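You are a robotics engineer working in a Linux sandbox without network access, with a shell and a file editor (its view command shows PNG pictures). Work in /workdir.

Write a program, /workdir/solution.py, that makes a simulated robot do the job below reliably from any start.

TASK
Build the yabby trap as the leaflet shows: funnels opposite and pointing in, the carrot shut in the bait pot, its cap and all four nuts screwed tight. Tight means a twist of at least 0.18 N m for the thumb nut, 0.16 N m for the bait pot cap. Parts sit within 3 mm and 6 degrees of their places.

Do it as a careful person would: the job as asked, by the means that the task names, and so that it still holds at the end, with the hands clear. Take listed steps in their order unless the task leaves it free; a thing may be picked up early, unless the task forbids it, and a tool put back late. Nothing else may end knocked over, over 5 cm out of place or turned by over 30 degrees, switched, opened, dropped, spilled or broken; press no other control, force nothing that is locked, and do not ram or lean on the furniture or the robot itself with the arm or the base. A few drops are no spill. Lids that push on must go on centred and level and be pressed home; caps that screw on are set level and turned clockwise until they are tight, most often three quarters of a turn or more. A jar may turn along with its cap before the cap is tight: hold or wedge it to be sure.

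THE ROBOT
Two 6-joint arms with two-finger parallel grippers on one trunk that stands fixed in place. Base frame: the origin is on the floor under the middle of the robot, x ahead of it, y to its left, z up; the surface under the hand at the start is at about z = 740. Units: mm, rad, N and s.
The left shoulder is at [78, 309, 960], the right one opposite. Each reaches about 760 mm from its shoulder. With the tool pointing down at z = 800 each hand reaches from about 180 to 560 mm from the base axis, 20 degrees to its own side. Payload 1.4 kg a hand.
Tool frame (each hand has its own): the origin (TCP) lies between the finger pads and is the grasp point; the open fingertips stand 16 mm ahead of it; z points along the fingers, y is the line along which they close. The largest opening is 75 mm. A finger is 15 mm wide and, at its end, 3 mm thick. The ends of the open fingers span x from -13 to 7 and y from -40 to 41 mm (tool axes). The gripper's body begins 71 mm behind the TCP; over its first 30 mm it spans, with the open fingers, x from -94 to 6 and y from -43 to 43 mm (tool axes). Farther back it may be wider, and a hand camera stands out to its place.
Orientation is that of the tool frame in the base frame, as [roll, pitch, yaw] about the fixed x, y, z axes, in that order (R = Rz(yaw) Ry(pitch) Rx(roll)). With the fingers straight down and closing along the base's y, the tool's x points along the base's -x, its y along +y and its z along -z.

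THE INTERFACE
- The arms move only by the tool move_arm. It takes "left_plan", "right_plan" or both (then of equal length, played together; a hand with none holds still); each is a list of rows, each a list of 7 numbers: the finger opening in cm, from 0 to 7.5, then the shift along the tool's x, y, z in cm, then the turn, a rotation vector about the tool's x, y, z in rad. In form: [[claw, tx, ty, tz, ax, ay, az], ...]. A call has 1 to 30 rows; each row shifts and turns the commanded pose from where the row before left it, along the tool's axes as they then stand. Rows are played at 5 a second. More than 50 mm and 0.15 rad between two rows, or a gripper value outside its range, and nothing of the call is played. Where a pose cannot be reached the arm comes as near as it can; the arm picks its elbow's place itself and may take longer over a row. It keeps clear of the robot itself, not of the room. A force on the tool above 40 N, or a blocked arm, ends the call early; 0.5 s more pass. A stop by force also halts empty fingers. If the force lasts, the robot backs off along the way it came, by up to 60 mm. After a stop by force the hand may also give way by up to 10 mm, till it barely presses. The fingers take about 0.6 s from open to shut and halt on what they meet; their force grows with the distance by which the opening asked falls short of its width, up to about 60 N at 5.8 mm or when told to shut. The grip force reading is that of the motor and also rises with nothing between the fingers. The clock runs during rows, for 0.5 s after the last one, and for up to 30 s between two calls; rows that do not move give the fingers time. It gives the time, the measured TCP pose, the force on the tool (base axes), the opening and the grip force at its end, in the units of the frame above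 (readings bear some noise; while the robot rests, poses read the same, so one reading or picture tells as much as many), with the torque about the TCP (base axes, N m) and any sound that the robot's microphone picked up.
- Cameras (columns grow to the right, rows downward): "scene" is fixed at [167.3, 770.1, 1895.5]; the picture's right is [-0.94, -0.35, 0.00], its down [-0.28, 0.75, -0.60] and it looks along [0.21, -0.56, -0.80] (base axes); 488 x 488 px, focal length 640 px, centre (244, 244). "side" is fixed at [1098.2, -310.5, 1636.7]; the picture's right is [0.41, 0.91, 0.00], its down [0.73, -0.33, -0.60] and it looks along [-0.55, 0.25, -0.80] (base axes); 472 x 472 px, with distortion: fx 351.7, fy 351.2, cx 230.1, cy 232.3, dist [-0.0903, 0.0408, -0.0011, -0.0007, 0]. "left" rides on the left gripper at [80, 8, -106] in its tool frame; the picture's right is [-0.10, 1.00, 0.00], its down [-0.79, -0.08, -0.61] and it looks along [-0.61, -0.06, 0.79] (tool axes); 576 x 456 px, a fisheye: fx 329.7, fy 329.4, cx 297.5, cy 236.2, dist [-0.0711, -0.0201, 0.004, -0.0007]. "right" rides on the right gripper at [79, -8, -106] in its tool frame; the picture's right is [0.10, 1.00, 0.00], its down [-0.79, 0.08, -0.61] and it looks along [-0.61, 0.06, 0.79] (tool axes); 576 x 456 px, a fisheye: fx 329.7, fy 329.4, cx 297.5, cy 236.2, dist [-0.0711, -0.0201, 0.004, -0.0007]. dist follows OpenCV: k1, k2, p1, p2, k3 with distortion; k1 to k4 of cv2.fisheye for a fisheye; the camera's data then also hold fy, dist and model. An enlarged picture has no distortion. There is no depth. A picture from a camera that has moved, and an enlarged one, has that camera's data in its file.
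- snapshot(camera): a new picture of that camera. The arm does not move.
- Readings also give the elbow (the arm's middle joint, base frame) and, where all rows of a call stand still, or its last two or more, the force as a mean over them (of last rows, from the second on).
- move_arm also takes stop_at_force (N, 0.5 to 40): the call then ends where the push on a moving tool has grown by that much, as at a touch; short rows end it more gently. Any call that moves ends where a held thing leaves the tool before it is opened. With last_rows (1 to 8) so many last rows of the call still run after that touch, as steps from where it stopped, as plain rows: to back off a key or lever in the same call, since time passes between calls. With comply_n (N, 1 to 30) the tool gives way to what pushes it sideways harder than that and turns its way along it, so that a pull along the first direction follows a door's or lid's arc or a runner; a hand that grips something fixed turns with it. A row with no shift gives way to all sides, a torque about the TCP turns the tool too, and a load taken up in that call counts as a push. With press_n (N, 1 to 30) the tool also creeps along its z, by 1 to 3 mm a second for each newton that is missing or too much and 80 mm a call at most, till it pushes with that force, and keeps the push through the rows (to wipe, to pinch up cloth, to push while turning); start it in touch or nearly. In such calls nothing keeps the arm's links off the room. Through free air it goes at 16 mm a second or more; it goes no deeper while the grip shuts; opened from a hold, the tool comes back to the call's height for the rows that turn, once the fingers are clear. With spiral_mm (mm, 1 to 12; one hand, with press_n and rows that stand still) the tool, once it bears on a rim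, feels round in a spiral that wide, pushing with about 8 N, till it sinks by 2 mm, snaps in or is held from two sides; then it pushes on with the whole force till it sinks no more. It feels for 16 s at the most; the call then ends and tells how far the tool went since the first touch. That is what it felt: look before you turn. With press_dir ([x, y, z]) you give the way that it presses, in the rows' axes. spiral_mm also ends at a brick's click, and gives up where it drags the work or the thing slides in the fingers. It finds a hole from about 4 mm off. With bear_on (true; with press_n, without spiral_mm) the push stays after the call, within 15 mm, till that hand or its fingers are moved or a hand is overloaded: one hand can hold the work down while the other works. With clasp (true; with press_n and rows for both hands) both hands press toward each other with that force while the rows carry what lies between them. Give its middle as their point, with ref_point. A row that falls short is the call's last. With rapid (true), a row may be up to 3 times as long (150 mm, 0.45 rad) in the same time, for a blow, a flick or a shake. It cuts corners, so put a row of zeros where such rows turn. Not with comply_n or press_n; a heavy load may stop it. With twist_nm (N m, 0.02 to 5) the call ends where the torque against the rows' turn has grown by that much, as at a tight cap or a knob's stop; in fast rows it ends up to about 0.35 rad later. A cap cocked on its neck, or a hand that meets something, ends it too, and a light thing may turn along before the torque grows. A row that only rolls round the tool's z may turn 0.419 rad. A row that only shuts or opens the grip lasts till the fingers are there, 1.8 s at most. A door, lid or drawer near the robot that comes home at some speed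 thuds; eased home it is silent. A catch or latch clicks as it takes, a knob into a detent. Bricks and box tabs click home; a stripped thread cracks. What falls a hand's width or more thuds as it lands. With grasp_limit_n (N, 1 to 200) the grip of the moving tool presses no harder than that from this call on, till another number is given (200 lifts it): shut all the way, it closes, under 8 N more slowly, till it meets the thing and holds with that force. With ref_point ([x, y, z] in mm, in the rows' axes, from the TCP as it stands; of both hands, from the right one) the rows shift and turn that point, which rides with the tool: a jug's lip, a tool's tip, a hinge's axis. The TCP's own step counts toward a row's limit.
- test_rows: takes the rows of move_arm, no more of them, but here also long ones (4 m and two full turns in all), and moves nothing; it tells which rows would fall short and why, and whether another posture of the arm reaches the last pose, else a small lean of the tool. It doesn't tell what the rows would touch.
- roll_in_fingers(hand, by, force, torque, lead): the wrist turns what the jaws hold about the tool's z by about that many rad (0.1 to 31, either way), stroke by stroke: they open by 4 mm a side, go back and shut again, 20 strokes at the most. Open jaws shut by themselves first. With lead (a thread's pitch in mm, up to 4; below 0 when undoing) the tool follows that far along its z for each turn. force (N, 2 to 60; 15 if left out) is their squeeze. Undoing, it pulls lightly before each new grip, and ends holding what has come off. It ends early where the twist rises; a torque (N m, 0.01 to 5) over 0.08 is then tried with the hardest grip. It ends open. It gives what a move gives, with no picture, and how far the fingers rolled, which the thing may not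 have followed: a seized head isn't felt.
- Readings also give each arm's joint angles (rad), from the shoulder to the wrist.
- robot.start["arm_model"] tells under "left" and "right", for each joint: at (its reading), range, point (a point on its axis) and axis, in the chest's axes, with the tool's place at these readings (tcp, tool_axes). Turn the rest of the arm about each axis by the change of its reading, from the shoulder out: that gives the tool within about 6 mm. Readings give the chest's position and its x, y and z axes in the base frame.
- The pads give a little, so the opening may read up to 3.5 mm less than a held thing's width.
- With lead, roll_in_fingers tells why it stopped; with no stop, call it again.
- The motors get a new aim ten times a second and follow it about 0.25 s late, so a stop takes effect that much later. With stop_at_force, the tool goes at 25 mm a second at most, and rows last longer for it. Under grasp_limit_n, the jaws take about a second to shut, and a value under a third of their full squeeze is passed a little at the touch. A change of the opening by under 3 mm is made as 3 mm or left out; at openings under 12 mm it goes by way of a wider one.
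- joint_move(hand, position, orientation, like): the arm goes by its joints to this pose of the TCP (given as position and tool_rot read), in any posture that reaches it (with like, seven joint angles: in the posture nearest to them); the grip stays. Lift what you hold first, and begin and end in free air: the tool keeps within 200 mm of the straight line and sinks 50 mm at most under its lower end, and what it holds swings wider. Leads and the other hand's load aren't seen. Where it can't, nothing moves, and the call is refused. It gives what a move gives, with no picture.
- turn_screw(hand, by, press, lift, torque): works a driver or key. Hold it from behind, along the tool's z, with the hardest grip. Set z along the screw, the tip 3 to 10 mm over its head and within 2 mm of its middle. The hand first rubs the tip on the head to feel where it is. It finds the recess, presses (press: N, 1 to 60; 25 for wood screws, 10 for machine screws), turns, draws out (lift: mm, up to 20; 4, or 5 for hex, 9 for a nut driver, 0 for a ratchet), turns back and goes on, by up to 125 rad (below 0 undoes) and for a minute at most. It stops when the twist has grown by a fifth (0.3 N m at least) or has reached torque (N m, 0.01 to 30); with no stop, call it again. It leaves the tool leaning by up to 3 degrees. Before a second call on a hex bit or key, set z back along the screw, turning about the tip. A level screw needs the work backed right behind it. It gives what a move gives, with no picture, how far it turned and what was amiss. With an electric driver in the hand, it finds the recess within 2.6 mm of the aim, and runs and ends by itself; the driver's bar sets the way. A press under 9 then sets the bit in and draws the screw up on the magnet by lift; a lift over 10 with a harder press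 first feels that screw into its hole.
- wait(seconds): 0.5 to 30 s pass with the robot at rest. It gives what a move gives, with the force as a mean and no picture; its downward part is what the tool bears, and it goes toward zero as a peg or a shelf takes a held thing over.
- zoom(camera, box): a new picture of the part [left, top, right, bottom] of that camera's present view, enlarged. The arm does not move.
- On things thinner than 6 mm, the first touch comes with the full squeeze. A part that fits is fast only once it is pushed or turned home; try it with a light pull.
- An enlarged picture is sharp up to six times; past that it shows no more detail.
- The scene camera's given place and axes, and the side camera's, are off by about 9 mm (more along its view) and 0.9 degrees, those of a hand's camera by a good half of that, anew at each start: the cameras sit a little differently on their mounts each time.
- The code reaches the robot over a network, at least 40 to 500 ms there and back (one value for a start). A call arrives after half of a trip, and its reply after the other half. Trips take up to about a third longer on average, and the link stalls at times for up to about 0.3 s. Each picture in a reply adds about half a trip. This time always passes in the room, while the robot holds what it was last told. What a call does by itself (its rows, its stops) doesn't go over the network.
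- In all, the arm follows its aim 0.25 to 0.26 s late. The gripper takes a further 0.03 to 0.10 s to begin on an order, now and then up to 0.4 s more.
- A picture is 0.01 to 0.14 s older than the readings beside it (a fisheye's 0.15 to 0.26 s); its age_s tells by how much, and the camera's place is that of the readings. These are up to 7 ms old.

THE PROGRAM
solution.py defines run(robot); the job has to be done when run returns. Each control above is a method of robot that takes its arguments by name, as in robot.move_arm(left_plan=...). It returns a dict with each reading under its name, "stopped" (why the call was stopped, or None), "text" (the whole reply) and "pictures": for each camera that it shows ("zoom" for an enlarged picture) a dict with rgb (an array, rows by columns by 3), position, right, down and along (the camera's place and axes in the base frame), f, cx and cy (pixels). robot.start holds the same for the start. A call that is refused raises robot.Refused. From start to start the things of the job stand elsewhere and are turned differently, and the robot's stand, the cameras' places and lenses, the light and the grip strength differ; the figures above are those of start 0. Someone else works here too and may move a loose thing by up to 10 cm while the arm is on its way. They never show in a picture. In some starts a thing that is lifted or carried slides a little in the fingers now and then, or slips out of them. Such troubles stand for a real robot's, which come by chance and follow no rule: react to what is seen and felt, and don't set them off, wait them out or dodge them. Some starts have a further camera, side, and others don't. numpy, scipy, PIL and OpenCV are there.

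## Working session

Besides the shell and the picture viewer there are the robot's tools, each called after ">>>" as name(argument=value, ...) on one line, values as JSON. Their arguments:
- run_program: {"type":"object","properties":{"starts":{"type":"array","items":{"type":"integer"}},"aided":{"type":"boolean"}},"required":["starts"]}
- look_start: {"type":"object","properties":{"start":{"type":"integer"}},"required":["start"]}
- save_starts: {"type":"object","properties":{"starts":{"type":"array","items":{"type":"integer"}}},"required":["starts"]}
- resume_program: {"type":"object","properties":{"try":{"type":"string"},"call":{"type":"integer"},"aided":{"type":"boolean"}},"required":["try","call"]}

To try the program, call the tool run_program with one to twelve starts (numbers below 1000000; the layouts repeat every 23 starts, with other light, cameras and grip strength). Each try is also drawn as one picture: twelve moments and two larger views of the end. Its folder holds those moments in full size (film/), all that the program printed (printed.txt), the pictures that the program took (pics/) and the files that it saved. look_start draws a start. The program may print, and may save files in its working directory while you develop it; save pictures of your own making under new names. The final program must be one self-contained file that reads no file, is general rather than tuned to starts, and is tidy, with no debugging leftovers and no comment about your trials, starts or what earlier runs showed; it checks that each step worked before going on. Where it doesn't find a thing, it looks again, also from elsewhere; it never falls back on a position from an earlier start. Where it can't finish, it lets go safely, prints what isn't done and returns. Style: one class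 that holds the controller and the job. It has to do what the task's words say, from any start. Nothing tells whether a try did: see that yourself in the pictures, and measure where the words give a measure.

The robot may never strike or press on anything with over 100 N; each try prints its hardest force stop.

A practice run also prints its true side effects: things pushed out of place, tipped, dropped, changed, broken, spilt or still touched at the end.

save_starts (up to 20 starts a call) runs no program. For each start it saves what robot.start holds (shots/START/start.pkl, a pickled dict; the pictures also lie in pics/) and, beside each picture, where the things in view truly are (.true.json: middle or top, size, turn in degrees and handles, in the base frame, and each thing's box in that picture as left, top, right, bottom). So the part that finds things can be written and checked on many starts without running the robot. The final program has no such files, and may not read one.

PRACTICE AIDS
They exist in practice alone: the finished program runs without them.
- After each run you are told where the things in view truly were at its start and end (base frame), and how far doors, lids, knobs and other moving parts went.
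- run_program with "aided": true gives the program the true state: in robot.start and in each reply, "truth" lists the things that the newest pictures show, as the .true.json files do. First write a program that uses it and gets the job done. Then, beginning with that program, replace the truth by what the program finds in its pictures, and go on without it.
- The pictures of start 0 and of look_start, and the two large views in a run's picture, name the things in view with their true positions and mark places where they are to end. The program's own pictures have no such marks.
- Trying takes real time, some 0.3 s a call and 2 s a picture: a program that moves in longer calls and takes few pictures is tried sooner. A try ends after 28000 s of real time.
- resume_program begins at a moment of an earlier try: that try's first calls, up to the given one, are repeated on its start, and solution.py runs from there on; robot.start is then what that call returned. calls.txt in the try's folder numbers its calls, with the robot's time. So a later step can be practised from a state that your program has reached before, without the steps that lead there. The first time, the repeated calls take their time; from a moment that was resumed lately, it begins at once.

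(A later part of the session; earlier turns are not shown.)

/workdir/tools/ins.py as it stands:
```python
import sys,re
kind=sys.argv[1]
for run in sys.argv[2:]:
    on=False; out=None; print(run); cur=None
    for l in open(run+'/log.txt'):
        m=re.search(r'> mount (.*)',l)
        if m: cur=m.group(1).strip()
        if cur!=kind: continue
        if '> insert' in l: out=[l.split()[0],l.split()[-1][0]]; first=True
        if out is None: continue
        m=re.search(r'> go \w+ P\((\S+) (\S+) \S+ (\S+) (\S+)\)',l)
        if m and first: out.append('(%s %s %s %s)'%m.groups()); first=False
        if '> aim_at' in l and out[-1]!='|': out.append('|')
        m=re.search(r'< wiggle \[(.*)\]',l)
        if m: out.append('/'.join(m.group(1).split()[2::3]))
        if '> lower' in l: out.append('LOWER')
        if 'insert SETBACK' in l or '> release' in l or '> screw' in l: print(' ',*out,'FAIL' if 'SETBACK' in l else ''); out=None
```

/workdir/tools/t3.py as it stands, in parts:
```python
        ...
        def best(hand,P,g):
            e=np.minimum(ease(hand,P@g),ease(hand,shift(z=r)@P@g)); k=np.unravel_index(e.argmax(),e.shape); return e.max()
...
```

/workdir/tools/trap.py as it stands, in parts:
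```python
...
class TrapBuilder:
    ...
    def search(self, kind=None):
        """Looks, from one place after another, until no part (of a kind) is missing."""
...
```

```bash
cd /workdir; cat > tools/ins2.py <<'EOF'
import sys,re,numpy as np
np.set_printoptions(precision=1,suppress=True,linewidth=200,sign=' ')
kind=sys.argv[1]
for run in sys.argv[2:]:
    cur=None
    for l in open(run+'/log.txt'):
        m=re.search(r'> mount (.*)',l)
        if m: cur=m.group(1).strip()
        if cur!=kind: continue
        if '> insert' in l: h=l.split()[-1][0]; first=True; W=[]; call=l.split()[0]
        m=re.search(r'> go \w+ P\((\S+) (\S+) \S+ y(\S+) (\S+)\)',l)
        if m and 'first' in dir() and first: yaw=np.radians(float(m.group(3))); at=m.groups(); first=False
        m=re.search(r'< wiggle \[(.*)\]',l)
        if m:
            v=np.array(m.group(1).split(),float).reshape(-1,3).mean(0); W.append(np.array([v[0]*np.cos(yaw)+v[1]*np.sin(yaw),-v[0]*np.sin(yaw)+v[1]*np.cos(yaw),v[2]]))
        if '> release' in l and 'W' in dir() and W: print(run[-3:],call,h,*at,'first',W[0],'entered',W[-2] if len(W)>1 else '','home',W[-1],len(W)); W=[]
EOF
python3 tools/ins2.py nut runs/034_start{299,300,301,302,305,306} | cut -c1-170;  python3 tools/ins.py post runs/034_start{299,300,301,302,305,306} | cut -c1-170; python3 tools/ins.py rim runs/034_start{299,300,301,302,305,306} | grep -v runs| cut -c1-170; for k in "mesh wall" "funnel wall" cap carrot; do python3 tools/ins.py "$k" runs/034_start{299,300,301,302,305,306} | grep -v runs | cut -c1-170; done
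```

```text
299 613 r 191 -145 -134 t2 first [-1.3  1.2 -2.1] entered [-2.9  0.7 -5.8] home [-3.4  0.2 -1.3] 14
299 744 r 416 -139 -149 t10 first [ 0.1 -0.8 -0.9] entered [-2.5 -0.8 -7. ] home [-2.2 -0.7 -1.2] 12
299 990 r 188 78 -118 t11 first [ 2.   0.1 -3.2] entered [ 2.1  0.2 -4.1] home [ 2.  -0.2  2.2] 16
300 547 r 189 -84 -120 t0 first [-0.2  0.5 -2.2] entered [-1.1 -0.1 -8.5] home [-1.8 -0.8 -2.4] 12
300 669 l 414 139 150 t10 first [ 0.9  0.1 -4.2] entered [ 0.9  0.1 -4.2] home [ 0.2  0.1 -1.5] 2
300 896 r 410 -86 -150 t9 first [ 0.5  0.6 -2.2] entered [-3.  -0.1 -8.3] home [-2.8 -0.1 -2.3] 9
300 1022 r 190 139 -105 t20 first [ 1.5 -0.9 -2.5] entered [-0.9  1.2 -8. ] home [-1.1 -1.  -2.1] 5
301 475 r 189 -102 -126 t0 first [-0.9 -0.  -4.5] entered [-0.9 -0.  -4.5] home [-0.9 -0.4 -1.4] 2
301 784 r 406 -126 -157 t8 first [-0.5 -0.8 -1.6] entered [-2.6  0.1 -7.5] home [-2.4 -0.7 -1.6] 8
302 535 r 192 -109 -121 t0 first [-0.8  0.2 -5.2] entered [-0.8  0.2 -5.2] home [-0.3  0.7 -2.2] 2
302 638 r 415 -109 -151 t10 first [ 0.9  0.8 -7.9] entered [ 0.9  0.8 -7.9] home [ 0.7  0.5 -2.1] 2
302 735 r 197 119 -106 t10 first [ 0.2  0.9 -2.3] entered [ 0.8 -1.2 -8.4] home [ 0.8 -0.8 -2.4] 7
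302 845 l 415 116 149 t37 first [ 0.2 -0.3 -0.7] entered [-1.4  0.7 -4.5] home [-1.3  1.  -0.8] 4
305 604 r 204 -114 -133 t0 first [-2.2 -0.3  0.6] entered [ 1.   1.  -5.3] home [ 0.9  0.6  0.7] 4
305 716 r 425 -109 -149 t10 first [ 1.1  1.  -1.8] entered [-1.5  0.3 -8.4] home [-1.1  0.1 -2.4] 7
305 824 r 198 109 -118 t10 first [ 1.1 -0.2 -1.4] entered [-0.3 -0.4 -7.2] home [-0.4 -0.2 -1.6] 6
305 940 r 418 114 -133 t30 first [ 1.7  1.3 -2.1] entered [ 0.6  1.5 -7.1] home [ 0.9  0.7 -0.7] 3
306 521 l 416 131 150 t10 first [ 0.2 -0.5 -7.1] entered [ 0.2 -0.5 -7.1] home [ 0.1 -0.3 -1.3] 2
306 621 r 416 -96 -150 t10 first [-2.  -0.  -0.9] entered [-2.9  0.3 -6.9] home [-3.1 -0.2 -0.9] 3
306 928 r 193 -94 -120 t1 first [-0.6 -0.9 -1.2] entered [-0.1 -0.6 -0.8] home [ 0.8 -0.7 -1.6] 16
runs/034_start299
  161 l (410 83 y-179 t30) | 0.1 -0.4 -0.3 -9.1 LOWER -0.8 
  194 l (416 -135 y91 t44) | -6.3 LOWER -0.9 
  224 l (186 81 y-179 t20) | -5. LOWER -0.7 
  252 l (192 -142 y91 t20) | -4. -9.9 LOWER -7.1 0.2 
runs/034_start300
  207 l (411 139 y180 t30) | 0.1 -7.7 LOWER 5.1 -0.8 
  239 l (415 -78 y90 t37) | -7.4 LOWER -0.3 
  272 l (189 141 y180 t20) | -9.3 LOWER -0.5 
  307 l (188 -83 y180 t20) | -0.3 -11.3 LOWER -0.1 
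runs/034_start301
  149 l (430 100 y174 t30) | -0.2 -9.2 LOWER -0.5 
  179 l (208 121 y174 t30) | -2.4 -11.5 LOWER 0.2 
  208 l (407 -123 y174 t44) | -2. -8.4 LOWER 0.1 
  238 l (188 -102 y175 t20) | -6.1 LOWER -10.6 -0.2 
runs/034_start302
  186 l (414 113 y179 t30) | 0.1 -7.4 LOWER -5.5 -0.8 
  220 l (192 116 y180 t20) | -0.2 -8. LOWER 0.3 
  251 l (417 -105 y90 t44) | -0.8 -5.4 LOWER -0.3 
  284 l (190 -109 y179 t30) | -1.8 -11.6 LOWER -5.6 -0.1 
runs/034_start305
  200 l (420 116 y-178 t30) | -0.4 -1.2 -1.2 -0.8 | -0.5 -1. -0.8 -0.5 | -0.5 -0.9 -1.1 -0.8 | -0.6 -0.9 -0.9 -0.5 FAIL
  244 l (419 116 y-179 t30) | -0.7 -0.6 -0.6 -0.8 | -0.7 -1.1 -1.1 -1.1 | -2.8 -12.3 LOWER -0.5 
  293 l (194 110 y-179 t20) | -0.8 -1. -0.7 -7.7 LOWER -1.1 
  329 l (427 -104 y91 t44) | -3.8 -11.9 LOWER -0.6 
  365 l (203 -109 y91 t30) | -4.4 -11.1 LOWER 6.6 -4.8 -1.2 
runs/034_start306
  196 l (413 129 y180 t30) | -7.4 LOWER -0.1 
  226 l (418 -89 y90 t37) | -7.6 LOWER 0.3 
  255 l (193 130 y180 t20) | -3.8 -11.8 LOWER -0.8 
  286 l (189 -93 y180 t30) | -6.5 LOWER -7.9 -0.9 
  448 r (297 -29 y-170 t45) | -5.7/-8.5/-10./-7.2 | LOWER 0.6/0.4/0.3/0.5 
  504 r (302 27 y178 t14) | -2.5/-3.3/-5.2/-4.4 -10.1/-10.4/-14.2/-13.9 | LOWER -0.6/-0.2/-0.4/-0.8 
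  432 r (306 -4 y156 t48) | -1.9/-4.4/-7.3/-4.7 -6.9/-10.5/-14.4/-10.8 | LOWER 1./0.7/0.4/0.7 
  492 r (299 0 y161 t48) | -2.8/-4./-6.5/-5.3 -8.5/-11.3/-12.8/-10. | LOWER 0.4/-0.4/-0.6/0.3 
  563 r (313 -5 y175 t41) | -4.7/-5.1/-6.3/-5.9 | LOWER 0.6/0.6/-0.3/-0.2 
  479 r (306 15 y177 t22) | -3./-3.8/-5.4/-4.6 -8.8/-10.1/-12.1/-10.8 | LOWER -0.1/-0.2/-1.1/-1. 
  282 l (191 -30 y91 t21) | -3.8/-5.3 -11./-14.8 | LOWER -0.1/-0.6 
  319 l (413 -26 y91 t30) | -1./-1. -7.3/-11.3 | LOWER -0.4/-1.7 
  341 l (191 32 y90 t20) | -7.6/-8.5 | LOWER -1.3/-2.2 
  378 l (415 33 y90 t30) | -4.8/-6.8 | LOWER 0.2/-0.4 
  268 l (199 10 y84 t20) | -4.1/-5.3 -12.6/-15.9 | LOWER 0.3/-0.6 
  305 l (422 -8 y84 t30) | -2.7/-4.7 -9.8/-14.1 | LOWER -0.2/-1.2 
  317 l (194 5 y90 t20) | -3.8/-6.5 -11.3/-14.6 | LOWER -0.6/-2.1 
  356 l (418 6 y89 t30) | -1.6/-3.5 -7.7/-10.6 | LOWER -0.3/-1.9 
  398 l (201 0 y91 t20) | -7.7/-4.7 | LOWER -2.6/-0.8 
  436 l (424 6 y91 t30) | -1.1/-1.6 -0.6/-1.1 -10.8/-7.3 | LOWER -1.4/-0.7 
  317 l (193 21 y90 t20) | -4.3/-6.1 -12./-15.1 | LOWER -0.1/-1.5 
  354 l (417 24 y90 t30) | -3.5/-5. -11.1/-14.6 | LOWER -1.2/-2.2 
  355 l (302 -141 y-179 t38) | -3.2/-4.9 -11.1/-13.2 | LOWER -1.4/-2. 
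  404 r (245 82 y-179 t44) | -5.3/-2.9 -13.2/-8.9 | LOWER -2.1/-0.8 
  414 l (299 -83 y-180 t30) | -2.6/-5. -14.3/-17.2 | LOWER -1./-2.3 
  467 r (247 140 y-180 t44) | -5.5/-3. -12.9/-10.1 | LOWER -1.8/-1.1 
  343 l (298 -112 y174 t30) | -3.1/-5. -12./-14.1 | LOWER -1.5/-2.1 
  393 r (266 115 y174 t44) | -5.1/-1.6 -12.8/-9.3 | LOWER -1.7/-0.6 
  396 l (301 -109 y179 t37) | -2.7/-4.5 -11.5/-14.2 | LOWER -1.7/-2.7 
  450 r (252 115 y179 t44) | -9./-6.2 | LOWER -3.4/-1.7 
  475 l (306 113 y-178 t20) | -5./-3. -14.3/-11.2 | LOWER -0.9/-0.1 
  527 r (259 -114 y-178 t44) | -4.5/-6.3 | LOWER -0.2/-1.2 
  392 l (302 -94 y180 t30) | -3.4/-4.7 -10.2/-12.4 | LOWER -0.7/-1.8 
  442 r (250 130 y180 t44) | -10.5/-8.4 | LOWER -2.2/-0.7 
  121 r (303 -29 y-17 t0) | -0.9 
  168 r (305 28 y-9 t1) | 1.1 
  109 r (311 -2 y-14 t0) | 3. 
  145 r (307 1 y-12 t0) | -1.9 
  160 r (312 1 y-15 t0) | 1.4 
  155 r (306 18 y-12 t0) | 0.3 
  101 r (302 -30 y-134 t0) | -7. 
  143 r (302 25 y-120 t29) | -3.7 -8.4 
  89 r (309 -1 y-125 t0) | -7.4 
  109 r (305 1 y-135 t0) | -5. 
  137 r (312 -1 y-134 t10) | -6. 
  133 r (305 18 y-120 t20) | -2.9 -8.2 
```

```bash
cd /workdir; grep -n "slipped" -B22 -A12 runs/034_start304/log.txt | grep -v "root\|fit .* \(scene\|side\)\|search\|recheck" | head -50 | cut -c1-220; grep -n "left the tool" runs/034_start304/calls.txt | cut -c1-300; grep -n "not where it was\|has been moved" -B12 -A3 runs/034_start30[06]/log.txt | grep -v "root\|search\|recheck" | cut -c25-200 | head -60
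```

```text
246-  67   94    > plan_haul base@600,51 A(177, 4, 4) A(177,)
247-  67   94    < plan_haul [A(21, 4, 4) [nut@353,-52 nut@420,-133]] 
248-  67   94    > set_aside nut@353,-52 A(21, 4, 4)
249-  67   94     > take nut@353,-52 choice(right tilt 0 at [ 0.7  0.7 18.5] goal P(340 -180 740 y-23 t0) cost 1.54)
250-  67   94      > go right P(355 -52 819 y-135 t0) P(355 -52 789 y-135 t0) P(355 -52 759 y-135 t0) P(355 -52 794 y-135 t0)
251-  70  106      fit 138 right nut match 0.82 n 51 surprise 1.3 stout -0.1 move [-0.2  0.2 -0.1 -0.7 -1.8 -0.9]
252-  72  109      fit 139 right nut match 0.86 n 46 surprise 1.0 stout -0.0 move [-0.   0.   0.1 -0.5  0.6  0. ]
253-  73  111      grip 0 r tcp [354.7 -51.7 759. ] lag [ 5 16  1 -5  0  7] F [1.0, -0.4, 1.6] T [0.02, 0.01, 0.01] gap 23.0 50.9
254-  74  112     > put_down right P(340 -180 740 y-23 t0)
255-  74  112      > go right P(341 -180 794 y-158 t0) P(341 -180 759 y-158 t0)
256-  75  114       STOPPED move_arm stopped in row 7 (right hand): the held thing left the tool; the commanded pose is now the measured one
257-  75  114       TEXT heard: thud stopped in row 7 (right hand): the held thing left the tool; the commanded pose is now the measured one
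258:  75  114       > lose nut@316,-109 slipped out of the fingers
259:  75  114       < lose the nut slipped out of the fingers 
260:  75  114      < go SETBACK the nut slipped out of the fingers
261:  75  114     < put_down SETBACK the nut slipped out of the fingers
262:  75  114    < set_aside SETBACK the nut slipped out of the fingers
263:  75  114   < haul SETBACK the nut slipped out of the fingers
264:  75  114  < place_base SETBACK the nut slipped out of the fingers
265-  75  114  > recover
266-  76  116   grip 48 r tcp [ 318.  -107.1  879.7] lag [ 1  0  0  0  0 -1] F [-0.9, -0.7, -0.7] T [0.0, -0.03, -0.02] gap 48.3 0.0
268-  77  118    > look scene
270-  78  118    > look side
272-  79  118    > look left
273-  80  118     fit 142 left base match 0.80 n 210 surprise 2.7 stout 0.2 move [ 0.  -0.  -0.1 -0.  -0.9 -0.1]
274-  80  118    > look right
275-  81  118     fit 143 right base match 0.78 n 175 surprise 0.5 stout -0.2 move [ 0.  -0.1  0.   0.3  0.   0.4]
276-  84  128    > look right
t-218-  70  102     fit 125 scene post match 0.63 n 20 surprise 0.3 stout -0.2 move [ 0.   0.  -0.   0.4  0.2  0. ]
t-219-  70  102     fit 126 side post match 0.69 n 14 surprise 0.6 stout -0.6 move [ 0.  0.  0.  0. -0. -0.]
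t-221-  70  102    > plan_haul base@568,97 A(174, 4, 4) A(174,)
t-222-  70  102    < plan_haul [A(21, 4, 4) [nut@315,119 nut@326,-18]] 
t-223-  70  102    > set_aside nut@315,119 A(21, 4, 4)
t-224-  70  102     > take nut@315,119 choice(left tilt 0 at [ 0.9 -0.5 18.5] goal P(300 280 740 y-23 t0) cost 1.26)
t-225-  70  102      > go left P(317 119 818 y150 t0) P(317 119 788 y150 t0) P(317 119 758 y150 t0) P(317 119 793 y150 t0)
t-226-  72  108      fit 127 left nut match 0.83 n 51 surprise 1.8 stout 0.0 move [-0.  -0.1 -0.  -0.  -2.1 -0.1]
t-227-  74  110      fit 128 left nut match 0.00 n 46 surprise 0.0 stout 0.0 move [ 0. -0. -0.  0.  0.  0.] LOW
t-228-  74  110      fit 129 left nut match 0.00 n 46 surprise 0.0 stout 0.0 move [ 0.  0. -0.  0.  0.  0.] LOW
t-229-  74  110      fit 130 left nut match 0.00 n 47 surprise 0.0 stout 0.0 move [0. 0. 0. 0. 0. 0.] LOW
t:230:  74  110      > lose nut@315,118 is not where it was
t:231:  74  110      < lose the nut is not where it was 
t:232:  74  110     < take SETBACK the nut is not where it was
t:233:  74  110    < set_aside SETBACK the nut is not where it was
t:234:  74  110   < haul SETBACK the nut is not where it was
t:235:  74  110  < place_base SETBACK the nut is not where it was
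t-236-  74  110  > recover
t-238-  76  115    > look side

t-259-  71   94     fit 139 scene post match 0.72 n 25 surprise 0.7 stout -0.1 move [-0.  -0.  -0.1  1.2  0.2 -0.1]
t-260-  71   94     fit 140 side post match 0.66 n 20 surprise 0.3 stout -0.2 move [-0. -0. -0.  0.  0. -0.]
t-261-  71   94     fit 141 scene post match 0.68 n 13 surprise 1.1 stout -1.1 move [-0.  -0.  -0.   0.4 -0.2 -0. ]
t-262-  71   94     fit 142 side post match 0.74 n 8 surprise 0.4 stout -0.4 move [-0.   0.  -0.   0.2 -0.1 -0.3]
t-263-  71   94     fit 143 scene post match 0.29 n 26 surprise 0.6 stout 0.4 move [-0.  -0.   0.  -0.   1.1 -0. ] LOW
t-264-  71   94     fit 144 side post match 0.07 n 20 surprise 0.9 stout 0.2 move [-0.  -0.  -0.   0.1  2.  -0.2] LOW
t-265-  72   94     fit 145 scene post match 0.31 n 163 surprise 4.2 stout 0.8 move [-0.1 -0.  -0.1 -0.5  9.1 -0. ] LOW
t-266-  72   94     fit 146 scene post match 0.31 n 162 surprise 3.4 stout 0.9 move [-0.1 -0.  -0.1 -0.3  9.  -0. ] LOW
t-267-  72   94     fit 147 scene post match 0.33 n 157 surprise 1.9 stout 0.2 move [-0.1 -0.2 -0.2  2.5  9.2  0.1] LOW
t-268-  73   94     fit 148 side post match 0.17 n 123 surprise 4.5 stout 0.6 move [-0.  -0.   0.1  0.5 10.  -0.8] LOW
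t-269-  73   94     fit 149 side post match 0.17 n 123 surprise 3.7 stout 0.3 move [-0.  -0.   0.1  1.1  9.8 -0.6] LOW
t-270-  73   94     fit 150 side post match 0.18 n 120 surprise 2.1 stout -0.1 move [-0.2 -0.2  0.5  6.   8.4 -0. ] LOW
t:271:  73   94     > lose post@687,-98 has been moved
t:272:  73   94     < lose the post has been moved 
t-274-  73   94      > look side
t-275-  74   94       fit 151 side base match 0.86 n 113 surprise 0.2 stout -0.0 move [ 0.  -0.  -0.   0.   0.2 -0.2]
```

```bash
cd /workdir; cat > tools/slides.py <<'EOF'
import sys,re,numpy as np
for run in sys.argv[1:]:
    out=[]; cur=None; on=False
    for l in open(run+'/log.txt'):
        m=re.search(r'> (?:mount|set_aside) ([a-z ]*)',l)
        if m: cur=m.group(1).strip()
        if re.search('> (insert|put_down|hand_over)',l): on=True; best=None
        m=re.search(r'fit (\d+) (\w+) ([a-z ]+) match (\S+) .*move \[(.*)\]',l)
        if on and m and m.group(3)==cur:
            v=np.array(m.group(5).split(),float)
            if best is None or float(m.group(4))>best[0]+.08: best=float(m.group(4)),v,m.group(1)
        elif on and best is not None:
            on=False; v=best[1]; r,t=np.linalg.norm(v[:3]),np.linalg.norm(v[3:])
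            out.append('%s%s'%(cur[0],'' if r<2.5 and t<3.5 and best[0]>.5 else '[#%s %.2f r%.1f t%.1f]'%(best[2],best[0],r,t)))
    print(run[-3:],*out)
EOF
python3 tools/slides.py runs/034_* runs/031_*; grep -h "heard" runs/03[14]*/log.txt | cut -c1-90
```

```text
299 n c[#154 0.80 r3.0 t5.4] c p p p p m m f f f r n n n n n n n n n
300 c n n c c[#276 0.63 r3.0 t1.1] p p p p m m[#481 0.94 r0.5 t3.5] f f f r n n n n n n n
301 n c c[#170 0.64 r2.8 t0.7] p p p p m m f f f r n n n n n n n n n n n n n
302 n n c c c p p p p m m f f f r n n n n
303 n
304
305 n n c c p p p p p m m f f f r n n n n
306 n c c p p p p m m f f f r n n n n n n n n n
230 n c c[#178 0.68 r3.8 t2.0] p p p p m m[#378 0.87 r0.3 t3.5] f f f r[#592 0.40 r0.3 t0.4] n
231 c n n c c p p p p m[#413 0.96 r0.5 t3.8] m f
235 n n c c p p p p[#420 0.92 r0.9 t3.7] m m f f f r r[#831 0.39 r0.2 t0.5] r
  75  114       TEXT heard: thud stopped in row 7 (right hand): the held thing left the to
```

```bash
cd /workdir; awk '$1>75' runs/034_start304/log.txt | grep "fit .* nut" | head -12 | cut -c1-120; awk '$1>75' runs/034_start304/log.txt | grep -c "confirm"; ls runs/034_start304/pics | sed -n '60,70p'; cat tools/mosaic.py; ls v | tr '\n' ' '
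```

```text
0
037_scene.png
038_zoom.json
038_zoom.png
039_zoom.json
039_zoom.png
040_zoom.json
040_zoom.png
041_zoom.json
041_zoom.png
042_zoom.json
042_zoom.png
import sys,glob
from PIL import Image,ImageDraw
def mosaic(fs,out,cols=3,size=576):
    rows=(len(fs)+cols-1)//cols
    W=Image.new('RGB',(cols*size,rows*size))
    for k,f in enumerate(fs):
        im=(Image.open(f) if isinstance(f,str) else Image.fromarray(f)).convert('RGB'); s=size/max(im.size)
        im=im.resize((int(im.size[0]*s),int(im.size[1]*s)),Image.LANCZOS)
        ImageDraw.Draw(im).text((3,3),f.split('/')[-1] if isinstance(f,str) else str(k),fill=(255,0,255))
        W.paste(im,((k%cols)*size,(k//cols)*size))
    W.save(out)
if __name__=='__main__':
    mosaic(sys.argv[3:],'/workdir/v/z.png',int(sys.argv[1]),int(sys.argv[2]))
a.png bun.pkl cal1.pkl cal2.pkl e_handle_old.py k7.pkl layouts.txt m_scene0.png m_scene1.png m_side0.png m_side1.png survey0.pkl survey1.pkl survey10.pkl survey11.pkl survey19.pkl survey2.pkl survey22.pkl survey3.pkl survey4.pkl survey5.pkl survey6.pkl survey7.pkl survey8.pkl survey9.pkl z.png z1.png 
```

```bash
cd /workdir; awk '$1>=915 && $1<=941' runs/034_start305/log.txt | grep -v "root\|fit .* \(scene\|side\)\|search\|recheck\|TEXT" | cut -c1-200; grep -n "^93[01]\b" runs/034_start305/calls.txt | cut -c1-400; tail -12 runs/034_start301/log.txt | cut -c1-200
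```

```text
 915 2034    grip 48 l tcp [197.1 110.4 888.7] lag [ -2 -16  15   1  -2  -5] F [-0.3, -4.4, -0.7] T [0.03, -0.01, 0.01] gap 48.2 0.0
 916 2039    pushed miss [ 0.9 -1.2  2.3] l tcp [198.2 110.4 894.3] lag [  6 -15  14   3   5   1] F [2.4, -0.6, 0.0] T [-0.01, 0.0, -0.05] gap 48.2 0.1
 917 2039    fit 891 left base match 0.58 n 347 surprise 1.0 stout 0.6 move [-0.   0.  -0.  -0.1 -0.1  0.1]
 917 2039    fit 892 left base match 0.58 n 349 surprise 0.9 stout 0.8 move [-0.   0.   0.  -0.1 -0.1  0.1]
 917 2039    fit 893 left base match 0.59 n 351 surprise 1.0 stout 0.7 move [-0.   0.  -0.  -0.1 -0.2  0.1]
 917 2039    fit 894 left nut match 0.87 n 28 surprise 1.0 stout -0.9 move [-0.   0.   0.   0.1  0.  -0.2]
 919 2044    grip 0 l tcp [197.6 111.2 888.3] lag [-2 -7 14 -7  2 -2] F [-0.2, 0.4, 1.2] T [0.06, -0.02, 0.01] gap 24.8 26.0
 920 2049    STOPPED move_arm stopped in row 13 (left hand): the torque grew by the amount asked; the commanded pose is now the measured one
 920 2049    pushed miss [3.7 0.5 2.2] l tcp [199.3 111.  888.4] lag [0 0 0 0 0 0] F [1.2, -0.2, 0.3] T [-0.17, 0.07, -0.03] gap 23.2 23.0
 920 2049    > stands_twist left
 921 2051     grip 0 l tcp [199.4 111.1 888.4] lag [1 0 0 0 0 1] F [0.6, -0.6, -0.1] T [-0.09, 0.03, -0.07] gap 22.8 51.7
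 922 2052    < stands_twist True 
 922 2052    > release left
 923 2053     pushed miss [ 0.2 -0.1  0.2] l tcp [199.4 111.1 888.6] lag [ -1 -11   7  -2  -2  -7] F [2.7, -4.0, 0.4] T [0.14, 0.06, 0.03] gap 22.8 51.7
 924 2054     grip 48 l tcp [199.1 111.4 888.5] lag [ -1 -10   5  -2  -2  -7] F [1.8, -2.4, 0.4] T [0.03, -0.02, 0.02] gap 47.8 0.1
 925 2056   < screw None cpu 6
 925 2056   > height_over_seat nut@196,110
 926 2056    fit 895 left base match 0.60 n 468 surprise 2.2 stout -0.1 move [-0.1  0.   0.2  0.8  0.8  0.1]
 926 2056    fit 896 left base match 0.60 n 467 surprise 1.5 stout -0.1 move [-0.1  0.   0.2  0.8  0.8  0.1]
 926 2056    fit 897 left base match 0.60 n 457 surprise 1.4 stout -0.2 move [-0.1  0.   0.2  0.8  0.8  0.1]
 926 2056    fit 898 left nut match 0.84 n 21 surprise 1.6 stout -0.3 move [ 0.   0.   0.   0.  -0.8  0.7]
 926 2056   < height_over_seat -1.24 
 926 2056  < mount None cpu 9
 926 2056  SAVED s926
 926 2056  > mount nut
 926 2056   > fetch nut
 928 2056    > take nut@386,-301 choice(right tilt 30 at [-3.6  0.  17.8] goal P(421 117 876 y47 t0) cost 1.45)
 928 2056     > go right P(353 -301 810 y180 t30) P(368 -301 784 y180 t30) P(383 -301 758 y180 t30) P(383 -301 793 y180 t30)
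 930 2062     fit 903 right nut match 0.86 n 46 surprise 0.8 stout 0.2 move [-0.  -0.1 -0.   0.5 -0.3  0.3]
 931 2064     STOPPED move_arm stopped in row 6 (right hand): the force on the tool passed its limit at 40 N (the readings are from after the stop); the commanded pose is now the measured one
 933 2066     fit 904 right nut match 0.86 n 41 surprise 0.9 stout 0.6 move [ 0.  -0.   0.   0.1  0.3  0.1]
 936 2069     fit 905 right nut match 0.86 n 41 surprise 0.7 stout 0.6 move [-0.   0.  -0.  -0.1 -0.1  0. ]
 939 2073     grip 0 r tcp [ 383.9 -301.8  759.1] lag [  2  13   0 -19  -3  -7] F [-3.0, 0.8, 4.9] T [-0.01, 0.05, -0.04] gap 23.2 52.7
 940 2075   < fetch nut@390,-301 
 940 2075   > insert right
 940 2075    > go right P(418 114 926 y-133 t30) P(418 114 901 y-133 t30) P(418 114 895 y-133 t30)
 940 2075     > rest left
930:930 2062.0 s zoom
931:931 2064.3 s move_arm
1145 2648   < insert SETBACK the nut did not go in
1145 2648  < mount SETBACK the nut did not go in
1145 2648  > rest left
1146 2650  < rest True 
1146 2650  > put_away right
1146 2650   > put_down right P(280 200 740 y99 t0)
1146 2650    > go right P(279 196 797 y-107 t10) P(279 196 762 y-107 t10)
1146 2650     > rest left
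1147 2652     < rest True 
1147 2652    < go SETBACK the right arm found no way
1147 2652   < put_down SETBACK the right arm found no way
1147 2652  < put_away SETBACK the right arm found no way
```

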